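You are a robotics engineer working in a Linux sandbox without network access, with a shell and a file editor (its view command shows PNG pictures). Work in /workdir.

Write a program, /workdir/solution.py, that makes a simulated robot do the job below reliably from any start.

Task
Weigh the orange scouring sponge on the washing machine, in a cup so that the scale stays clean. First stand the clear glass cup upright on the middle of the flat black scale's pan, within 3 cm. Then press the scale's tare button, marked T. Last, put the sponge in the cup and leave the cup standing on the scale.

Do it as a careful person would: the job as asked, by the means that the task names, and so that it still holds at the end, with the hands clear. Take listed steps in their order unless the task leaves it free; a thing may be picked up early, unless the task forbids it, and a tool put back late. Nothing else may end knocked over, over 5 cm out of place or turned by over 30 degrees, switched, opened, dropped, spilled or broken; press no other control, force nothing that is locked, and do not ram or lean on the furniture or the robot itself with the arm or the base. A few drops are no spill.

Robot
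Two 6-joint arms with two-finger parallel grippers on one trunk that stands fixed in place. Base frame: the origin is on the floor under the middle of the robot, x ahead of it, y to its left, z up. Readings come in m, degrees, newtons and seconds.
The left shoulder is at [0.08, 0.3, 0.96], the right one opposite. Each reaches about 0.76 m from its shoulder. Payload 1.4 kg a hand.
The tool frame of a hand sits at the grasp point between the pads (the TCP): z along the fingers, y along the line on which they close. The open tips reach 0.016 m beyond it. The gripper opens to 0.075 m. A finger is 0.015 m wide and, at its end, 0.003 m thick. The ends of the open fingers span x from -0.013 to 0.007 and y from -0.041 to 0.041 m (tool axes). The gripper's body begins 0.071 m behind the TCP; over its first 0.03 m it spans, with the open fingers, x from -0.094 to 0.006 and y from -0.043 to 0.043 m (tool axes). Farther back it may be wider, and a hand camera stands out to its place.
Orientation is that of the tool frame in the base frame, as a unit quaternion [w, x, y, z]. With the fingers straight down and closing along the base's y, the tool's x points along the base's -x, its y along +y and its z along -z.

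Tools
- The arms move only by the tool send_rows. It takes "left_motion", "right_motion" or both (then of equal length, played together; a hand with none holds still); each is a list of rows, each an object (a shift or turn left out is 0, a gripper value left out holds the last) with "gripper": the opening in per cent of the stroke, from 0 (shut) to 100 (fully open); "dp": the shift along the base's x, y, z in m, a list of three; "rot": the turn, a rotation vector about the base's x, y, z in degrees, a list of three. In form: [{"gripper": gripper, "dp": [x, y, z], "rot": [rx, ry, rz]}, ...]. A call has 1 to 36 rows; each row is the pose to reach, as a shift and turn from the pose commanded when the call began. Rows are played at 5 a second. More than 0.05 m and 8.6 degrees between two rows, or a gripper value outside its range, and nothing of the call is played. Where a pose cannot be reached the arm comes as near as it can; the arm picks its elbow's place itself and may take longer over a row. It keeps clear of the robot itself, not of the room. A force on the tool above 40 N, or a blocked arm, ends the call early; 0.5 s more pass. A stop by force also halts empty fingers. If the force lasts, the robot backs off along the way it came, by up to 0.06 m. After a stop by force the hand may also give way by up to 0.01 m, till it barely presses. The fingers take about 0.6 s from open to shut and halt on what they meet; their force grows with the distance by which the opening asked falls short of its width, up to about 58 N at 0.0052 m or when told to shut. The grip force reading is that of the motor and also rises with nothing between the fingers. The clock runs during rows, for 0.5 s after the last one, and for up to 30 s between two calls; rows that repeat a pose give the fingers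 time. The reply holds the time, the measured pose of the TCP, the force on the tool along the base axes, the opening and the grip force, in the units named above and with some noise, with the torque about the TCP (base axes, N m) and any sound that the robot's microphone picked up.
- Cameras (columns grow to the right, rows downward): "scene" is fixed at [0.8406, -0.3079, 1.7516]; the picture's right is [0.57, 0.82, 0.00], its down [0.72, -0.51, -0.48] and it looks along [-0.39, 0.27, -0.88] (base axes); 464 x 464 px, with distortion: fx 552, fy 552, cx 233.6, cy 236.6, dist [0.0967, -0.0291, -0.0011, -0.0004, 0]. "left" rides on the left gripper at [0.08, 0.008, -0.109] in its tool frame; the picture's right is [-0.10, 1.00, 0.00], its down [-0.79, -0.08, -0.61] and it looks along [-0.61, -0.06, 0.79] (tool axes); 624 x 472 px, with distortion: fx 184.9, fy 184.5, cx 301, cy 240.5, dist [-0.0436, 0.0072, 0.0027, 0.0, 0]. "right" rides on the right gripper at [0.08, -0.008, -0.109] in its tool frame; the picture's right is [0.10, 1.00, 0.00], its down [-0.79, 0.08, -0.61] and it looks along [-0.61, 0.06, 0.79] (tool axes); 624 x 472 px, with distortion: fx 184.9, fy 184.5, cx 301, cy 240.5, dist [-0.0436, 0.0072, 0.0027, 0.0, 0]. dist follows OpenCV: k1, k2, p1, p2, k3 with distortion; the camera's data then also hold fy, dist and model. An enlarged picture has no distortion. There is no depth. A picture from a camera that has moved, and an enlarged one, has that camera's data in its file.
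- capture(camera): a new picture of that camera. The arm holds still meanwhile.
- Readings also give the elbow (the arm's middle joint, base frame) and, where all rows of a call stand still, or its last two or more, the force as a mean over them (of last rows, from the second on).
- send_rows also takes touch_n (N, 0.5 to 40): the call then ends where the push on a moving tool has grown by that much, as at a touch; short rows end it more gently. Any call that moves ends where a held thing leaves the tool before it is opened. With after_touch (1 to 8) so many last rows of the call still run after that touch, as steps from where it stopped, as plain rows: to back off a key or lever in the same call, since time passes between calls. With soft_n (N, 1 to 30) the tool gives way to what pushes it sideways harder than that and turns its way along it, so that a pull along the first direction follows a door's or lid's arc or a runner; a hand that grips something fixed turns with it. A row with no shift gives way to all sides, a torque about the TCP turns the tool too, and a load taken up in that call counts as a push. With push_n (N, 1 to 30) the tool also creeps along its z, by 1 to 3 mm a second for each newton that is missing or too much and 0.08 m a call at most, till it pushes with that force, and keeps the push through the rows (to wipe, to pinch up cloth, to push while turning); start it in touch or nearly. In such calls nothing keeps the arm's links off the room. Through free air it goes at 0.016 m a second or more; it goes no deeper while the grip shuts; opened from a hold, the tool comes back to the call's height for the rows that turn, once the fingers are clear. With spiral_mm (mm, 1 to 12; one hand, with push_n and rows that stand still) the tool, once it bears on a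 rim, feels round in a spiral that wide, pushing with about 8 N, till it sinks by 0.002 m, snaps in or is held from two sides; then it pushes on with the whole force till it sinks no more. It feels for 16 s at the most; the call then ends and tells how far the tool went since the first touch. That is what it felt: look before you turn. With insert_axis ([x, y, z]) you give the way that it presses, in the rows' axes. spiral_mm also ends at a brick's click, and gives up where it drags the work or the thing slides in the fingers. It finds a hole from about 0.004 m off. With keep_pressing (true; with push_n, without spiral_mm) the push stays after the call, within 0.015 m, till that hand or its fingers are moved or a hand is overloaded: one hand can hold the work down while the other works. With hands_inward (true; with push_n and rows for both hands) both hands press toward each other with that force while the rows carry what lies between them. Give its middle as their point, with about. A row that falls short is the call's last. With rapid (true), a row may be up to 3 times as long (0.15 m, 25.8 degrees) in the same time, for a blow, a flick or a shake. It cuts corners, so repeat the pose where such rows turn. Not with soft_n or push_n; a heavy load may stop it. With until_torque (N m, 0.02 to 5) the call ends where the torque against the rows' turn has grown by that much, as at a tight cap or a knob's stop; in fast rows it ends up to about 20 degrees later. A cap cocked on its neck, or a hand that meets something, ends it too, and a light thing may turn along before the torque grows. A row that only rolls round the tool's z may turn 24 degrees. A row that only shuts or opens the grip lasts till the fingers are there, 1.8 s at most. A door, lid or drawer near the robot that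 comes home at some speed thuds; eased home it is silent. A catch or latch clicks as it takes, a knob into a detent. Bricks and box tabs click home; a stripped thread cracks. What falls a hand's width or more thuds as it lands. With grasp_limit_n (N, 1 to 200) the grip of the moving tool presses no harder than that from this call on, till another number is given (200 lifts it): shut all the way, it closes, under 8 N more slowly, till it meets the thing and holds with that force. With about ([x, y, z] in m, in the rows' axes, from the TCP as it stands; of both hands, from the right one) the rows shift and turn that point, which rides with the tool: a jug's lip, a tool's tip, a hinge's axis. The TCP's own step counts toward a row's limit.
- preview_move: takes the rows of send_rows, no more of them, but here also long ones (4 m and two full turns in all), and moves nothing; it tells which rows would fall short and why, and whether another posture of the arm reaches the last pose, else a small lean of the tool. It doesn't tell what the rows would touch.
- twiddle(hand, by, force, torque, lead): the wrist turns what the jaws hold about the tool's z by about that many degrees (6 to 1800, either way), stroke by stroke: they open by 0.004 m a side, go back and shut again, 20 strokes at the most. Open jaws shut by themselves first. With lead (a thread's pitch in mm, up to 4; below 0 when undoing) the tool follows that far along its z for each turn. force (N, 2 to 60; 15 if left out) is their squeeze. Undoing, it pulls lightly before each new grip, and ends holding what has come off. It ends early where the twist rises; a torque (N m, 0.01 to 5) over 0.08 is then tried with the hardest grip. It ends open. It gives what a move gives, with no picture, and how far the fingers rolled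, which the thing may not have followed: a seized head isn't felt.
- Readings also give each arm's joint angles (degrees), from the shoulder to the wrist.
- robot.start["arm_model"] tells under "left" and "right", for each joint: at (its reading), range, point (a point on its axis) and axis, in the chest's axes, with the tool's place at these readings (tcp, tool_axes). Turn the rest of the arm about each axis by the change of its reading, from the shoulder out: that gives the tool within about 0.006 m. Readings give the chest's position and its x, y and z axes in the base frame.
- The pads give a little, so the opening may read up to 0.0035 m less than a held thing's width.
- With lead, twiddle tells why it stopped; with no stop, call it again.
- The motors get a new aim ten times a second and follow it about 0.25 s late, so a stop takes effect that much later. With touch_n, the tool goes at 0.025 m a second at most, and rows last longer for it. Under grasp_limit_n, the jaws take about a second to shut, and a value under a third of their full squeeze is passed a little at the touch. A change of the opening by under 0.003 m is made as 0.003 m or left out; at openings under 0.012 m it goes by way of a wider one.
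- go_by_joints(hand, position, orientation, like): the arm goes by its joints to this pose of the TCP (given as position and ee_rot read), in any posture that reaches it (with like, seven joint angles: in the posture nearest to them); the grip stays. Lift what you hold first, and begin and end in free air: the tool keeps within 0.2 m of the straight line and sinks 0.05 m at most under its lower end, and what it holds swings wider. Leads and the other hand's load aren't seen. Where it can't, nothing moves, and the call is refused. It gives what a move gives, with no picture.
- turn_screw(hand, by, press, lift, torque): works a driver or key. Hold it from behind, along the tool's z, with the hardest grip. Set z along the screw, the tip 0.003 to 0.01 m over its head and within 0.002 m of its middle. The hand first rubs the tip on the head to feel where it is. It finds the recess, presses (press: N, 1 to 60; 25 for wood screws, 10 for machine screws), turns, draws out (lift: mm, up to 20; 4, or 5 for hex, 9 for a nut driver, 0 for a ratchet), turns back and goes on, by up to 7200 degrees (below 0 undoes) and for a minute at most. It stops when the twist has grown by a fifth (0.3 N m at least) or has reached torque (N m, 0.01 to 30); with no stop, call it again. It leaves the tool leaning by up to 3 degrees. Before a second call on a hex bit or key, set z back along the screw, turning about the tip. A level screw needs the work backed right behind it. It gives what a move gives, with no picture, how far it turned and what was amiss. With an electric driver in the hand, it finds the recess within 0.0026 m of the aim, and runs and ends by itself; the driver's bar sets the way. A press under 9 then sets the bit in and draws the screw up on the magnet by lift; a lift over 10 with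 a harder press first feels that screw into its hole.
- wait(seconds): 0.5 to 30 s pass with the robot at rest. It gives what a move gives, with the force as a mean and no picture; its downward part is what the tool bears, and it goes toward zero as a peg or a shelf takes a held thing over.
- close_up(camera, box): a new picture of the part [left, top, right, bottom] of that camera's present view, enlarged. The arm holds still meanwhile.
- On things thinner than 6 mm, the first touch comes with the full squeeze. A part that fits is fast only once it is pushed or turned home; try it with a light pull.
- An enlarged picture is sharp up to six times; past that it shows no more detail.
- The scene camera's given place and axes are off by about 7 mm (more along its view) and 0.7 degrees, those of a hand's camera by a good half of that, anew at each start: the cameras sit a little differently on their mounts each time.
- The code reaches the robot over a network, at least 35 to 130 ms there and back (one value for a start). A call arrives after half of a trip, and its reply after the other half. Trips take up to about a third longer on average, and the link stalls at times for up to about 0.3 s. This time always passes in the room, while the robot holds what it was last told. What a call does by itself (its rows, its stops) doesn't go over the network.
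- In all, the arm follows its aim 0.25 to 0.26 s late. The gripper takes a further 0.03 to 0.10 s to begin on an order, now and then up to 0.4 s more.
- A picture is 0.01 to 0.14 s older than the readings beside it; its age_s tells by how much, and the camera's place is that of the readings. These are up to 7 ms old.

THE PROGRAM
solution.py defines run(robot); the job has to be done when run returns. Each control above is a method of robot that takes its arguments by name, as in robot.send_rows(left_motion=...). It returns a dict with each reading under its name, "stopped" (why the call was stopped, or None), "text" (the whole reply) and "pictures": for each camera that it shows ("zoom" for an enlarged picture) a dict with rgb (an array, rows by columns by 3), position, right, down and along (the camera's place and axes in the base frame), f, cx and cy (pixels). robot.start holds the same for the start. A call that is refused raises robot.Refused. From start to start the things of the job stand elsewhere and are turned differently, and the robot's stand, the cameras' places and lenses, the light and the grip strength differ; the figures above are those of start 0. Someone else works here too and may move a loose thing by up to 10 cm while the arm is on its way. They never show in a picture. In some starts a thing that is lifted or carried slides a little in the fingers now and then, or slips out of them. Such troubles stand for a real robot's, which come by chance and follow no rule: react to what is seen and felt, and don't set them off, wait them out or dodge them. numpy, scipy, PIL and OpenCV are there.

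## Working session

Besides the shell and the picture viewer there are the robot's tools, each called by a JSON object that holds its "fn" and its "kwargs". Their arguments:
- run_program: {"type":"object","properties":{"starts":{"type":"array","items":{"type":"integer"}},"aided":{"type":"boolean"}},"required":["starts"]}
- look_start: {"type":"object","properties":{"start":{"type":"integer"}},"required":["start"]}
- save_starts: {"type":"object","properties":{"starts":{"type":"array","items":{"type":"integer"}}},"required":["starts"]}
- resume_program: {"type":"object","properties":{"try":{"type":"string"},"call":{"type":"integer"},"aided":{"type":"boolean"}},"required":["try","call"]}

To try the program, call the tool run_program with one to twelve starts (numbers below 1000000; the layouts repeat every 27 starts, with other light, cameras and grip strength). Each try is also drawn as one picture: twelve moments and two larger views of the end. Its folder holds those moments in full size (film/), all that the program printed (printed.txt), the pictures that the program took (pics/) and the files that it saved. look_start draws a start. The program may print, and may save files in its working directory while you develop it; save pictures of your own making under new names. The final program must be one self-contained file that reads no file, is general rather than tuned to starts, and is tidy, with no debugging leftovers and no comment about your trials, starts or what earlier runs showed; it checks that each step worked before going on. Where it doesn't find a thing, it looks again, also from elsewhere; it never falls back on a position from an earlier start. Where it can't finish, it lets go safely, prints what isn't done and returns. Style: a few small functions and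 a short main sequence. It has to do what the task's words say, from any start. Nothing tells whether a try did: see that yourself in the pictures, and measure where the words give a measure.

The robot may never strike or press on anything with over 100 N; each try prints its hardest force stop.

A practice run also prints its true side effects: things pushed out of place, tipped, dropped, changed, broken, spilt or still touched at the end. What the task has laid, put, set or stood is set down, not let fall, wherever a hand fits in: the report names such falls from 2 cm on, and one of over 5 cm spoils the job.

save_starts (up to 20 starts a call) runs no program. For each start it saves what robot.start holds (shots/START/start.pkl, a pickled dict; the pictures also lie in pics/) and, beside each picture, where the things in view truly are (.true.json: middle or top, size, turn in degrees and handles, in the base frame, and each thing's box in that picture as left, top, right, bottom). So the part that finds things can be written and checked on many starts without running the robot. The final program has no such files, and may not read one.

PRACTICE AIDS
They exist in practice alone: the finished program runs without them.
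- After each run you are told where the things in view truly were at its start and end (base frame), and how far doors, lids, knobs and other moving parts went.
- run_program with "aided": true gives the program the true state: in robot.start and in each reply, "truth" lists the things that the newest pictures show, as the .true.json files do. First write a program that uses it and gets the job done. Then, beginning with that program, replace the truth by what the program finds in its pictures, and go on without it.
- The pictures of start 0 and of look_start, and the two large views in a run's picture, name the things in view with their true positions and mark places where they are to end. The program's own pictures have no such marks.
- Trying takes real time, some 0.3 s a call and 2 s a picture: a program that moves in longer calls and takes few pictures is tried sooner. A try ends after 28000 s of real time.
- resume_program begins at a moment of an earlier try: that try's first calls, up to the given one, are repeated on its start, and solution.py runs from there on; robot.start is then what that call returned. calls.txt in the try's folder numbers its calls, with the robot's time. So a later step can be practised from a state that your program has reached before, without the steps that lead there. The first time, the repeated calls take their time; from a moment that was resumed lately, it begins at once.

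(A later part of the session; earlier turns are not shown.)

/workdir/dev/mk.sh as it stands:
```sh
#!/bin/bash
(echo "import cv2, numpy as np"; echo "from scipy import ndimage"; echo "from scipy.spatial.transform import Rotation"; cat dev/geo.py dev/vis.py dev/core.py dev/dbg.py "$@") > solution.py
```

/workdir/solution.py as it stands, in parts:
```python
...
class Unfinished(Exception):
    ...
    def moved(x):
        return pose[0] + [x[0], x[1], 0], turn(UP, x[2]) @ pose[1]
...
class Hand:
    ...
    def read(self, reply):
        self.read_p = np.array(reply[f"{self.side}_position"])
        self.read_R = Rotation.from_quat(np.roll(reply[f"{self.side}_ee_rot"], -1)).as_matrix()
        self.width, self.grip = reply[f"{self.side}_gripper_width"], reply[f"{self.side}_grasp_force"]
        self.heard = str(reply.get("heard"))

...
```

```bash
cd /workdir && sed -n 420,700p solution.py
```

```text
        self.robot, self.side = robot, side
        self.chain = Chain(robot.start["arm_model"][side], np.array(robot.start["chest position"]))
        self.shift, self.offsets, self.mount = np.zeros(3), np.zeros(6), np.zeros(3)
        self.read(robot.start)
        self.aim, self.load, self.taken_at = (self.read_p, self.read_R), 0.0, None
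        self.lens = reframe(robot.start["pictures"][side], self.read_R.T, -self.read_R.T @ self.read_p)

    @property
    def p(self):
        return self.chain.pose(self.chain.angles(self.read_p, self.read_R) + self.offsets)[0] + self.shift

    @property
    def R(self):
        return self.chain.pose(self.chain.angles(self.read_p, self.read_R) + self.offsets)[1]

    def correct(self, p, R):
        """Takes this to be the true pose: a tilt is put down to the wrist, a large turn to the first joint."""
        yaw = turn_between(self.R, R)[2]
        self.offsets[0] += yaw * (abs(yaw) > 6)
        change = self.angles(self.p + (self.R - R) @ self.chain.wrist, R) - self.angles(self.p, self.R)
        self.offsets[3:] += change[1:4].sum(), change[4], change[5]
        self.shift += p - self.p

    def read(self, reply):
        self.read_p = np.array(reply[f"{self.side}_position"])
        self.read_R = Rotation.from_quat(np.roll(reply[f"{self.side}_ee_rot"], -1)).as_matrix()
        self.width, self.grip = reply[f"{self.side}_gripper_width"], reply[f"{self.side}_grasp_force"]
        self.heard = str(reply.get("heard"))

    def angles(self, p, R):
        return self.chain.angles(p - self.shift, R) - self.offsets

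    def reaches(self, poses, room=5):
        """Whether every joint keeps that many degrees from its limits at these poses."""
        q = np.array([self.angles(*pose) for pose in poses])
        return min(np.min(q - self.chain.low), np.min(self.chain.high - q), 0.4 * q[:, 2].min()) > room

    def bearing(self, p):
        return np.degrees(np.arctan2(*(p - self.shift - self.chain.base)[1::-1]))

    def send(self, rows, aim, **options):
        """Plays rows that end at this aim. True if they only stopped since something soft gave way between the fingers."""
        reply = self.robot.send_rows(**{f"{self.side}_motion": rows}, **options)
        self.read(reply)
        self.stopped = reply["stopped"]
        self.aim = (self.read_p, self.read_R) if self.stopped else aim
        return "left the tool" in str(self.stopped) and self.width > 0.002

    def jaws(self, width, rows=3, **options):
        for _ in range(3):
            if not self.send([dict(gripper=100 * width / OPEN)] * rows, self.aim, **options):
                break

    def aims_to(self, p, R, step):
        """Poses to command for a straight move. Each joint is led by its friction's lag, and let go at the end."""
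        way, rot = p - self.p, turn_between(self.R, R)
        n = int(np.clip(np.ceil(max(np.linalg.norm(way) / step, np.linalg.norm(rot) / 4)), 1, 28))
        path = np.array([self.angles(p - t * way, Rotation.from_rotvec(-t * rot, True).as_matrix() @ R)
                         for t in np.linspace(1, 0, n + 1)])
        lead = JOINT_LAG * np.tanh(np.diff(path, axis=0) * min(n, 4) / 0.25)
        last, aims = self.chain.angles(*self.aim), []
        for q in [path[0] + 0.8 * lead[0], *(path[1:] + lead), path[-1] + lead[-1], path[-1]]:
            q = np.clip(q - self.load * self.chain.sag(q), self.chain.low + 2, self.chain.high - 2)
            (p0, R0), (p1, R1) = self.chain.pose(last), self.chain.pose(q)
            pieces = 1 + int(max(np.linalg.norm(p1 - p0) / 0.032, np.linalg.norm(turn_between(R0, R1)) / 6))
            aims += [self.chain.pose(between) for between in np.linspace(last, q, pieces + 1)[1:]]
            last = q
        return aims

    def move(self, p, R, step=0.025):
        for _ in range(3):
            (p0, R0), aims = self.aim, self.aims_to(p, R, step)
            rows = [dict(dp=(aim[0] - p0).tolist(), rot=turn_between(R0, aim[1]).tolist()) for aim in aims[:36]]
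            if not self.send(rows, aims[len(rows) - 1]) and (self.stopped or len(rows) == len(aims)):
                break

    def settle(self, p, R, step=0.025, within=0.002):
        """Moves through free air until the hand is there, learning from its sag what load it bears."""
        p = self.chain.pose(self.chain.angles(p - self.shift, R))[0] + self.shift
        for _ in range(4):
            self.move(p, R, step)
            if self.stopped or np.linalg.norm(p - self.p) < within:
                break
            self.load = np.clip(self.load + 4.5 * (p - self.p)[2], -0.05, 0.5)

    def view(self):
        return reframe(self.lens, self.R, self.p + self.R @ self.mount)

    def look(self, points=None):
        """A new picture with the camera's corrected place."""
        pic = take(self.robot, self.side, self.view(), points)
        now, on_tool = (np.c_[view["right"], view["down"], view["along"]] for view in (pic, self.lens))
        self.read_R = Rotation.from_matrix(now @ np.linalg.inv(on_tool)).as_matrix()
        self.read_p = pic["position"] - self.read_R @ self.lens["position"]
        return {**pic, **{k: self.view()[k] for k in ("position", "right", "down", "along")}}

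    def finger_strokes(self):
        one = strokes(FINGER, 0.003) + [0, self.width / 2, 0]
        return placed((self.p, self.R), np.concatenate([one, one[:, ::-1] * [1, -1, 1]]))

    def measure_mount(self):
        """Finds how the camera sits on the hand from where it sees the fingers. True if it did."""
        pic = self.look(self.finger_strokes())
        lines = self.finger_strokes()
        reaches = [0.01, 0.006, 0.003, 0.002, 0.002]
        x, share = fit_edges(pic, colour_edge(pic), 0.06, lambda x: lines + x, [0.004] * 3, reaches)
        if share > 0.7:
            self.mount = self.mount - self.R.T @ x
        return share > 0.7

    def locate(self, scale, far=0.105):
        """Corrects the hand's pose by the scale's outline, looking that far for it. True if it was found."""
        pic, p = self.look(), self.p
        lines, edge = in_view(pic, scale_strokes(scale, pic["position"])) - p, step_edge(log_colours(pic["rgb"]).mean(2))
        if len(lines) < 50:
            return False

        def model(x):
            return placed((p + x[:3], Rotation.from_rotvec(x[3:]).as_matrix()), lines)
        reaches = [0.025, 0.02, 0.012, 0.008, 0.004, 0.002, 0.001]
        for off in (0.0, far):
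            spread = [0.01 + off / 4] * 3 + [0.01 if self.offsets.any() and not off else 0.03] * 3
            fits = [fit_edges(pic, edge, 0.12, model, spread, reaches, np.r_[start, 0, 0, 0])
                    for start in grid(np.zeros(3), off, 0.035).reshape(-1, 3)]
            x, share = max(fits, key=lambda fit: fit[1])
            if share > 0.65:
                break
        if share > 0.5:
            back = Rotation.from_rotvec(-x[3:]).as_matrix()
            self.correct(p - back @ x[:3], back @ self.R)
        return share > 0.5
# ---- Poses

def tool_axes(heading, pitch):
    """Fingers down, then tipped up toward `heading` by `pitch`."""
    return turn(UP, heading) @ turn([0, 1, 0], 180 - pitch)


def first_reached(hand, poses, choices, room=5):
    """The first choice for which the arm reaches all of poses(choice), or None."""
    return next((choice for choice in choices if hand.reaches(poses(choice), room)), None)


def pinch_pose(edge, heading, pitch, depth):
    """Fingers reaching `depth` below a point on a thing's top edge, with what they cover centred on it."""
    R, slope = tool_axes(heading, pitch), np.radians(pitch)
    return edge + ahead(heading, (depth * np.tan(slope) - 0.014 * np.cos(slope)) / 2, 0, -depth) - R @ TIP, R


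def raised(hand, pose, height):
    """The pose higher up and a little nearer to the shoulder."""
    return pose[0] + ahead(hand.bearing(pose[0]), -0.25 * height, 0, height), pose[1]


def lowest(R):
    """The least height of the TCP at which the hand's camera clears the scale."""
    return TOP + SCALE_HEIGHT + 0.018 - (R @ CAMERA)[2]


def hover(hand, place, back=0.03):
    """Brings the hand well above the things, to where its camera looks down at a place."""
    heading = hand.bearing(place)

    def pose(choice):
        return np.r_[place[:2], TOP + 0.18] - ahead(heading, back + choice[0]), tool_axes(heading, choice[1])
    choices = [(more, pitch) for more in np.arange(0, 0.5, 0.01) for pitch in range(20, 46, 2)]
    hand.move(*pose(first_reached(hand, lambda choice: [pose(choice)], choices, 7) or choices[0]))


def park(hand):
    hand.move(hand.chain.base + [0.2, 0, 0.05], tool_axes(0, 15))


def free_hands(robot):
    """The arms that have room. One that begins folded up has something over it and is left alone."""
    hands = [Hand(robot, side) for side in ("left", "right")]
    return [hand for hand in hands if hand.angles(hand.p, hand.R)[2] < 135]


# ---- Finding the things

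def survey(robot, hands):
    """Finds the scale and brings the nearer hand's camera into line with it."""
    for back, side in ((0.12, 0.0), (0.16, 0.05), (0.09, -0.04)):
        scale = spot_scale(Scene(robot), np.array([0.6, 0.0]), 0.55)
        for hand in hands:
            scale = scale or spot_scale(hand, hand.p + [0.3, 0, 0], 0.35)
        if scale is None:
            for hand in hands:
                hand.move(hand.chain.base + [0.2, side, 0.03 + back], tool_axes(0, 30))
            continue
        hand = min(hands, key=lambda hand: apart(hand.chain.base, scale[0]))
        hover(hand, scale[0] + [0, side, 0], back)
        if hand.measure_mount() and hand.locate(scale):
            return hand, scale
        park(hand)
    raise Unfinished("the scale was not found")


def guesses(hand, scale, spot, near):
    """Places to look for a thing: where it was, where the scene camera has it, where the hand sees it from afar."""
    yield near
    for side in (0.0, 0.1, -0.05):
        park(hand)
        yield spot(Scene(hand.robot), scale[0], 0.33)
        hover(hand, scale[0] + [0, side, 0], 0.12)
        hand.locate(scale)
        yield spot(hand, scale[0], 0.28)


def seek_cup(hand, scale, near):
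    """The pose of the glass, which stands upright unless it leans on the scale's edge."""
    def spot(camera, place, reach):
        return spot_cup(camera, scale, place, reach)
    for guess in guesses(hand, scale, spot, near):
        if guess is not None:
            hover(hand, guess + 0.25 * (scale[0] - guess))
            hand.locate(scale)
            cup = check_cup(hand, ground(scale, guess))
            cup = spot(hand, guess, 0.1) if cup is None else cup
            pose = spot_leaning_cup(hand, scale, guess, 0.12) if cup is None else (cup, UPRIGHT)
            if pose:
                return pose
    raise Unfinished("the glass is not to be seen standing")


def seek_sponge(hand, scale, near):
    def spot(camera, place, reach):
        return (spot_sponge(camera, place, reach) or [None])[0]
    for guess in guesses(hand, scale, spot, near):
        if guess is not None:
            hover(hand, guess, 0.06)
            sponge = spot_sponge(hand, guess, 0.03) or spot_sponge(hand, guess, 0.12)
            if sponge:
                return sponge
    raise Unfinished("the sponge is not to be seen where it can be taken")


# ---- The glass

def rim_pose(hand, foot, pitch):
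    heading = hand.bearing(foot)
    return pinch_pose(foot + ahead(heading, 0, -CUP_RADIUS, CUP_HEIGHT), heading, pitch, 0.021)


def steer_by_cup(hand, cup, least=0.37, slack=0.024, axes=UPRIGHT):
    """From close by, corrects the hand's place by the glass. False if that is no longer there."""
    seen = check_cup(hand, cup, least - 0.05, slack, axes)
    seen = None if seen is None else check_cup(hand, seen, least, 0.006, axes)
    if seen is None or apart(seen, cup) > 0.036:
        return False
    hand.shift += cup - seen
    return True


def flank_pose(hand, cup, back, up=0.0):
    """The open fingers that far short of the glass's middle, as low as the camera allows.

    The elbow stays all but straight and the hand closes in by tipping up, since it strays least that way."""
    heading = hand.bearing(cup)

    def pose(pitch):
        R = tool_axes(heading, pitch)
        height = np.clip(lowest(R) - 0.003, TOP + 0.07, TOP + CUP_HEIGHT - 0.003)
        return np.r_[cup[:2], height] + ahead(heading, -back, 0, up), R
    most = np.interp(back, [0.012, 0.022, 0.055], [77, 76.3, 63])
    return pose(first_reached(hand, lambda pitch: [pose(pitch)], np.arange(60, most, 0.1), 4) or most)


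def feel_flanks(hand):
    """Shuts the open fingers a little. True if they meet the glass at once."""
    hand.jaws(0.071, 5, grasp_limit_n=3)
    return hand.grip > 2 and hand.width > 0.0723


def pinch_flanks(hand, cup):
    """Closes in till both fingertips meet the glass, which is a little wider than they open. True if they hold it."""
    hand.jaws(OPEN)
    for back, up, least, slack in ((0.07, 0.065, 0.47, 0.024), (0.055, 0.02, 0.4, 0.015),
                                   (0.042, 0, 0.37, 0.012), (0.033, 0, 0.37, 0.009)):
        hand.settle(*flank_pose(hand, cup, back, up), step=0.012, within=0.003)
```

```bash
cd /workdir && sed -n 700,992p solution.py
```

```text
        hand.settle(*flank_pose(hand, cup, back, up), step=0.012, within=0.003)
        if not steer_by_cup(hand, cup, least, slack):
            return False
    hand.settle(*flank_pose(hand, cup, 0.031), step=0.004)
    for back in (0.022, 0.017, 0.012):
        hand.move(*flank_pose(hand, cup, back), step=0.002)
        if feel_flanks(hand):
            return True
        hand.jaws(OPEN)
    return False


def leave_flanks(hand):
    """Backs out downward, since the tapered glass would hang in fingers that rose."""
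    heading = hand.bearing(hand.p)
    for _ in range(3):
        hand.jaws(OPEN)
        hand.move(hand.p + ahead(heading, -0.016, 0, -0.011), turn(ahead(heading, 0, 1), 4.5) @ hand.R, step=0.005)
        if not feel_flanks(hand):
            break
    hand.jaws(OPEN)
    hand.move(hand.p + ahead(heading, -0.015), hand.R)
    hand.move(hand.p + ahead(heading, -0.015, 0, 0.05), hand.R)


def draw_nearer(hand, scale, cup):
    """Draws a glass that is too far for a grip on its rim toward the robot, clear of the scale."""
    if apart(cup - hand.shift, hand.chain.base) > 0.795:
        raise Unfinished("the glass is out of reach")
    if pinch_flanks(hand, cup):
        heading = hand.bearing(cup)
        way = first_reached(hand, lambda way: [rim_pose(hand, cup - ahead(heading, way), 55)], np.arange(0.03, 0.07, 0.005))
        pulls = [ahead(heading + side, -(way or 0.07)) for side in sorted(range(-75, 76, 5), key=abs)]
        pull = max(pulls, key=lambda pull: min(off_scale(scale, cup + pull), CUP_FOOT + 0.03))
        hand.move(hand.p + pull + 0.002 * UP, hand.R, step=0.004)
        cup = cup + pull
    leave_flanks(hand)
    return cup


def nudge_cup(hand, scale, foot, axes):
    """Pushes a leaning glass off the scale's edge, by the raised side of its foot so that it does not topple.

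    The hand leans away from the glass and keeps over the scale. Returns where the glass should be now."""
    out, tilt = unit(axes[:, 2] * [1, 1, 0]), np.arccos(axes[2, 2])
    heel, way = foot - CUP_FOOT * axes @ out, 2 * CUP_FOOT * np.cos(tilt) - SCALE_HEIGHT / np.tan(tilt) + 0.018
    display = placed(scale, np.r_[DISPLAY[0], 0])
    heading = min(hand.bearing(heel) + np.array([-12, 12]), key=lambda to: apart(heel - ahead(to, 0.15), display))

    def pose(pitch, along, up=0.0):
        R = turn(np.cross(out, UP), 22) @ tool_axes(heading, pitch)
        p = np.r_[heel[:2], scale[0][2] + 0.007] + along * out - R @ TIP
        return np.r_[p[:2], max(p[2], lowest(R)) + up], R
    pitch = first_reached(hand, lambda pitch: [pose(pitch, -0.03, 0.11), pose(pitch, way)], range(28, 56)) or 56
    hand.jaws(0, grasp_limit_n=10)
    hand.move(*pose(pitch, -0.03, 0.11))
    hand.settle(*pose(pitch, -0.03, 0.05), step=0.012, within=0.003)
    if steer_by_cup(hand, foot, axes=axes):
        hand.settle(*pose(pitch, -0.022), step=0.012)
        hand.move(*pose(pitch, way), step=0.004)
        hand.move(*pose(pitch, way - 0.03, 0.02), step=0.006)
    hand.move(*pose(pitch, -0.02, 0.11))
    return ground(scale, heel + (way + CUP_FOOT) * out)


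def carry_cup(hand, scale, cup, pan, pitch):
    """Takes the glass by its rim and stands it on the pan. Returns where it should be now."""
    grip = rim_pose(hand, cup, pitch)
    hand.jaws(0.034)
    hand.settle(*raised(hand, grip, 0.04), within=0.003)
    if not steer_by_cup(hand, cup, 0.45):
        return cup
    hand.move(*grip, step=0.008)
    hand.jaws(0, 5, grasp_limit_n=45)
    grip = hand.p, grip[1]
    hand.taken_at, hand.load = grip, CUP_MASS
    lift, (p, R) = raised(hand, grip, pan[2] + 0.017 - ground(scale, cup)[2]), rim_pose(hand, pan, pitch)
    if hand.width > 0.002:
        hand.settle(*lift, step=0.012, within=0.005)
    if hand.width > 0.002 and hand.p[2] > lift[0][2] - 0.007:
        hand.settle(np.r_[p[:2], lift[0][2]], R, step=0.012, within=0.004)
        hand.locate(scale, far=0.035)
        foot = check_cup(hand, pan + hand.p - p, 0.3)
        p = p if foot is None else hand.p + pan - foot
    else:
        p, R = np.r_[hand.p[:2], grip[0][2]], hand.R
    if hand.width > 0.002:
        hand.move(p + 0.008 * UP, R, step=0.005)
        hand.move(p - 0.001 * UP, R, step=0.004)
        hand.load = 0.0
        hand.move(hand.p - 0.001 * UP, R)
    release(hand, 0.03)
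    return ground(scale, hand.p + ahead(hand.bearing(hand.p), 0.01, CUP_RADIUS))


def release(hand, width):
    hand.jaws(width)
    hand.load, hand.taken_at = 0.0, None
    hand.move(*raised(hand, (hand.p, hand.R), 0.045), step=0.012)


def stand_cup(hand, scale, cup, within):
    """Sees to it that the glass stands that near the pan's middle, and returns its foot."""
    pan = placed(scale, PAN)
    for _ in range(14):
        cup, axes = seek_cup(hand, scale, cup)
        if axes is not UPRIGHT:
            cup = nudge_cup(hand, scale, cup, axes)
            continue
        if apart(cup, pan) < within:
            return cup
        pitch = first_reached(hand, lambda pitch: [raised(hand, rim_pose(hand, foot, pitch), height)
                                                   for foot in (cup, pan) for height in (0, 0.04)], range(25, 68))
        cup = carry_cup(hand, scale, cup, pan, pitch) if pitch else draw_nearer(hand, scale, cup)
    raise Unfinished("the glass does not stand on the middle of the pan")


# ---- The tare button

def press_tare(hand, scale):
    button = placed(scale, TARE)

    def pose(pitch, height):
        R = tool_axes(hand.bearing(button), pitch)
        return button + height * UP - R @ TIP, R
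    pitch = first_reached(hand, lambda pitch: [pose(pitch, 0), pose(pitch, 0.12)], range(30, 56)) or 56
    hand.move(*pose(pitch, 0.12))
    hand.jaws(0, grasp_limit_n=10)
    for depth in (0.008, 0.014, 0.02, 0.026):
        hand.move(*pose(pitch, 0.06), step=0.015)
        hand.locate(scale)
        hand.settle(*pose(pitch, 0.008), step=0.015)
        hand.move(*pose(pitch, -depth), step=0.004)
        clicked = "click" in hand.heard
        if clicked:
            break
    hand.move(*pose(pitch, 0.12), step=0.015)
    if not clicked:
        raise Unfinished("the tare button did not click")


# ---- The sponge

def take_sponge(hand, sponge):
    """Pinches the sponge across its thickness and lifts it.

    Returns the hand's pitch and the sponge's near lower edge in tool axes, or None."""
    top, radial = sponge[0], hand.bearing(sponge[0])
    along = radial + (np.degrees(np.arctan2(sponge[1][1, 1], sponge[1][0, 1])) - radial + 90) % 180 - 90

    def pose(pitch, back=0.0, up=0.0):
        """At the edge of its reach the hand stands more askew, and the fingers turn the sponge as they slide in."""
        skew = np.interp(pitch, [45, 58], [20, 30])
        heading = along + np.clip(radial - along, -skew, skew)
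        depth = min(0.022, pinch_pose(top, heading, pitch, 0)[0][2] - lowest(tool_axes(heading, pitch)))
        slide = depth * np.tan(np.radians(pitch)) / 2
        p, R = pinch_pose(top + ahead(heading, slide) - ahead(along, slide), heading, pitch, depth)
        return raised(hand, (p + back * (depth + 0.006) * R[:, 2] / R[2, 2], R), up)
    pitch = first_reached(hand, lambda pitch: [pose(pitch), pose(pitch, up=0.075)], range(10, 70))
    if pitch is None:
        raise Unfinished("the sponge is out of reach")
    hand.jaws(np.interp(pitch, [30, 58], [0.055, 0.06]))
    hand.move(*pose(pitch, 1, 0.075))
    hand.settle(*pose(pitch, 1, np.interp(pitch, [30, 58], [0.012, 0.07])), step=0.015, within=0.003)
    seen = spot_sponge(hand, top, 0.015)
    if seen is None or apart(seen[0], top) > 0.02:
        hand.move(*pose(pitch, 1, 0.075))
        return None
    top = seen[0]
    hand.settle(*pose(pitch, 1), step=0.01)
    hand.move(*pose(pitch), step=0.005)
    hand.jaws(0.018, grasp_limit_n=200)
    lengthwise = unit(np.cross(hand.R[:, 1], UP))
    hand.taken_at, edge = pose(pitch), hand.R.T @ (top - SPONGE_LENGTH / 2 * lengthwise - SPONGE_HEIGHT * UP - hand.p)
    hand.move(*pose(pitch, up=0.075), step=0.012)
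    if hand.grip > 3:
        return pitch, edge * [1, 0, 1]
    put_back(hand)


def mouth_pose(cup, heading, pitch, forward, up):
    """The TCP that far beyond the middle of the glass's mouth, and that high over it."""
    return cup + ahead(heading, forward, 0, CUP_HEIGHT + up), tool_axes(heading, pitch)


def insert_sponge(hand, cup, heading, taken, edge):
    """Lowers the held sponge, tipped so that its near lower edge leads, till it rests cornerwise in the glass's mouth."""
    def pose(pitch, height):
        tip = np.radians(2 * (pitch - taken))
        p, R = mouth_pose(cup, heading, pitch, -0.035 * np.cos(tip), height - 0.035 * np.sin(tip))
        return p - R @ edge, R
    wanted = min(taken + 45, 84)
    pitch = first_reached(hand, lambda pitch: [pose(pitch, 0.05), pose(pitch, 0)],
                          sorted(range(taken + 10, 86), key=lambda pitch: abs(pitch - wanted)))
    if pitch is None:
        raise Unfinished("the glass is out of reach with the sponge")
    p, R = pose(pitch, 0.05)
    partly = Rotation.from_rotvec(0.4 * turn_between(hand.R, R), True).as_matrix() @ hand.R
    hand.move(np.r_[(0.6 * hand.p + 0.4 * p)[:2], p[2] + 0.005], partly, step=0.015)
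    hand.settle(p, R, step=0.015, within=0.003)
    if not steer_by_cup(hand, cup):
        return put_back(hand)
    hand.settle(*pose(pitch, 0.036), step=0.005)
    hand.move(*pose(pitch, -0.008), step=0.004)
    release(hand, 0.055)


def turn_sponge(hand, cup, heading):
    """Takes a new grip on the sponge that rests cornerwise in the glass's mouth, turns it onto its end and lowers it in."""
    def grip(pitch, up=0.0):
        return mouth_pose(cup, heading, pitch, 0.017, 0.026 + up)

    def turned(by, depth):
        """The sponge's end is over the middle of the mouth, its lowest edge that deep in it."""
        cos, sin = np.cos(np.radians(43 + by)), np.sin(np.radians(43 + by))
        p, R = mouth_pose(cup, heading, pitch + by, 0.002 + 0.054 * cos, 0.054 * sin + 0.03 * cos - depth)
        return np.r_[p[:2], max(p[2], lowest(R) + 0.008)], R
    pitch = first_reached(hand, lambda pitch: [grip(pitch), grip(pitch, 0.03)], range(25, 66)) or 66
    by = min(47, 90 - pitch)
    hand.jaws(0.066)
    hand.settle(*raised(hand, grip(pitch), 0.055), within=0.003)
    if not steer_by_cup(hand, cup):
        return
    hand.move(*grip(pitch), step=0.008)
    hand.jaws(0.018, grasp_limit_n=200)
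    hand.move(*turned(17, 0.008), step=0.006)
    hand.move(*turned(by, 0.006), step=0.006)
    hand.move(*turned(by, 0.044), step=0.004)
    release(hand, 0.05)


def push_sponge(hand, cup, heading):
    """Presses the sponge farther down into the glass with the sides of the fingers."""
    def pose(up):
        p, R = mouth_pose(cup, heading, 65, 0.008, up)
        return p - R @ TIP, R
    hand.settle(*pose(0.055), within=0.003)
    hand.jaws(0.016)
    if steer_by_cup(hand, cup):
        hand.move(*pose(0.035), step=0.005)
        hand.load = -0.3
        hand.move(*pose(-0.006), step=0.004)
        hand.load = 0.0
        hand.move(*pose(0.055), step=0.012)


def put_sponge(hand, scale, cup):
    """Sees to it that the sponge is down in the glass, and the glass still on the middle of the pan."""
    near, heading = None, hand.bearing(cup)
    for _ in range(10):
        cup = stand_cup(hand, scale, cup, within=0.024)
        filled, out = sponge_at_cup(hand, cup)
        if filled < 0.12:
            sponge = seek_sponge(hand, scale, near)
            near, grip = sponge[0], take_sponge(hand, sponge)
            heading = max(hand.bearing(cup) + np.array([-12, 12]), key=lambda way: apart(cup - ahead(way, 0.12), near))
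            if grip:
                insert_sponge(hand, cup, heading, *grip)
        elif out > 0.09:
            turn_sponge(hand, cup, heading)
        elif out > 0.02:
            push_sponge(hand, cup, heading)
        else:
            return
    raise Unfinished("the sponge is not down in the glass")


def put_back(hand):
    """Sets what the hand still holds down where it took it."""
    if hand.taken_at:
        hand.move(*raised(hand, hand.taken_at, max(0.0, hand.p[2] - hand.taken_at[0][2])), step=0.012)
        hand.move(*hand.taken_at, step=0.006)
        release(hand, hand.width + 0.025)


def run(robot):
    hands = free_hands(robot)
    to_do = ["stand the glass on the scale", "press tare", "put the sponge in the glass"]
    try:
        for hand in hands:
            park(hand)
        hand, scale = survey(robot, hands)
        cup = stand_cup(hand, scale, spot_cup(Scene(robot), scale, scale[0], 0.33), within=0.014)
        to_do.pop(0)
        press_tare(hand, scale)
        to_do.pop(0)
        put_sponge(hand, scale, cup)
        print("Done: the sponge is in the glass on the tared scale.")
    except (Unfinished, robot.Refused) as trouble:
        print(f"Not done: {', '.join(to_do)} ({trouble}).")
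    for hand in hands:
        put_back(hand)
        park(hand)
```

```bash
cd /workdir && cat mk.sh && tail -c 200 src/e_*.py | cat -A | tail -4 && head -3 src/f_*.py && python3 - <<'E'
import ast,re
s=open('solution.py').read()
t=ast.parse(s)
names=set()
for n in ast.walk(t):
    if isinstance(n,(ast.FunctionDef,ast.ClassDef)): names.add(n.name)
for n in t.body:
    if isinstance(n,ast.Assign):
        for x in ast.walk(n.targets[0]):
            if isinstance(x,ast.Name): names.add(x.id)
for n in sorted(names):
    c=len(re.findall(r'\b'+n+r'\b',s))
    if c<2: print('unused',n)
# unused locals
for f in ast.walk(t):
    if isinstance(f,ast.FunctionDef):
        st={x.id for x in ast.walk(f) if isinstance(x,ast.Name) and isinstance(x.ctx,ast.Store)}|{a.arg for a in f.args.args}
        ld={x.id for x in ast.walk(f) if isinstance(x,ast.Name) and isinstance(x.ctx,ast.Load)}
        u=st-ld-{'_','self'}
        if u: print(f.name,u)
E
```

```text
#!/bin/bash
cd /workdir
if [ "$1" = final ]; then cat src/[a-f]_*.py | grep -v '^ *note(' > solution.py
else cat src/[a-f]_*.py src/note.py "${@:2}" > solution.py; fi
python3 -c "import ast;ast.parse(open('solution.py').read())" && wc -l solution.py
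        if share > 0.5:$
            back = Rotation.from_rotvec(-x[3:]).as_matrix()$
            self.correct(p - back @ x[:3], back @ self.R)$
        return share > 0.5$
# ---- Poses

def tool_axes(heading, pitch):
unused run
```

```bash
cd /workdir && f=$(ls src/e_*.py) && printf '\n\n' >> $f && python3 - <<'E'
import glob
f=glob.glob('/workdir/src/f_*.py')[0]
s=open(f).read()
a='"""The arms that have room. One that begins folded up has something over it and is left alone."""'
assert a in s
s=s.replace(a,'"""The arms that may be moved. One that stands tightly folded may lack the room to unfold, and is left alone."""')
a='The elbow stays all but straight and the hand closes in by tipping up, since it strays least that way.'
assert a in s
s=s.replace(a,'The elbow stays all but straight and the hand closes in by tipping up, so that the arm keeps its posture.')
open(f,'w').write(s)
E
bash mk.sh final && cp solution.py final_055.py && rm -rf src_055 && cp -r src src_055
```

```text
994 solution.py
```

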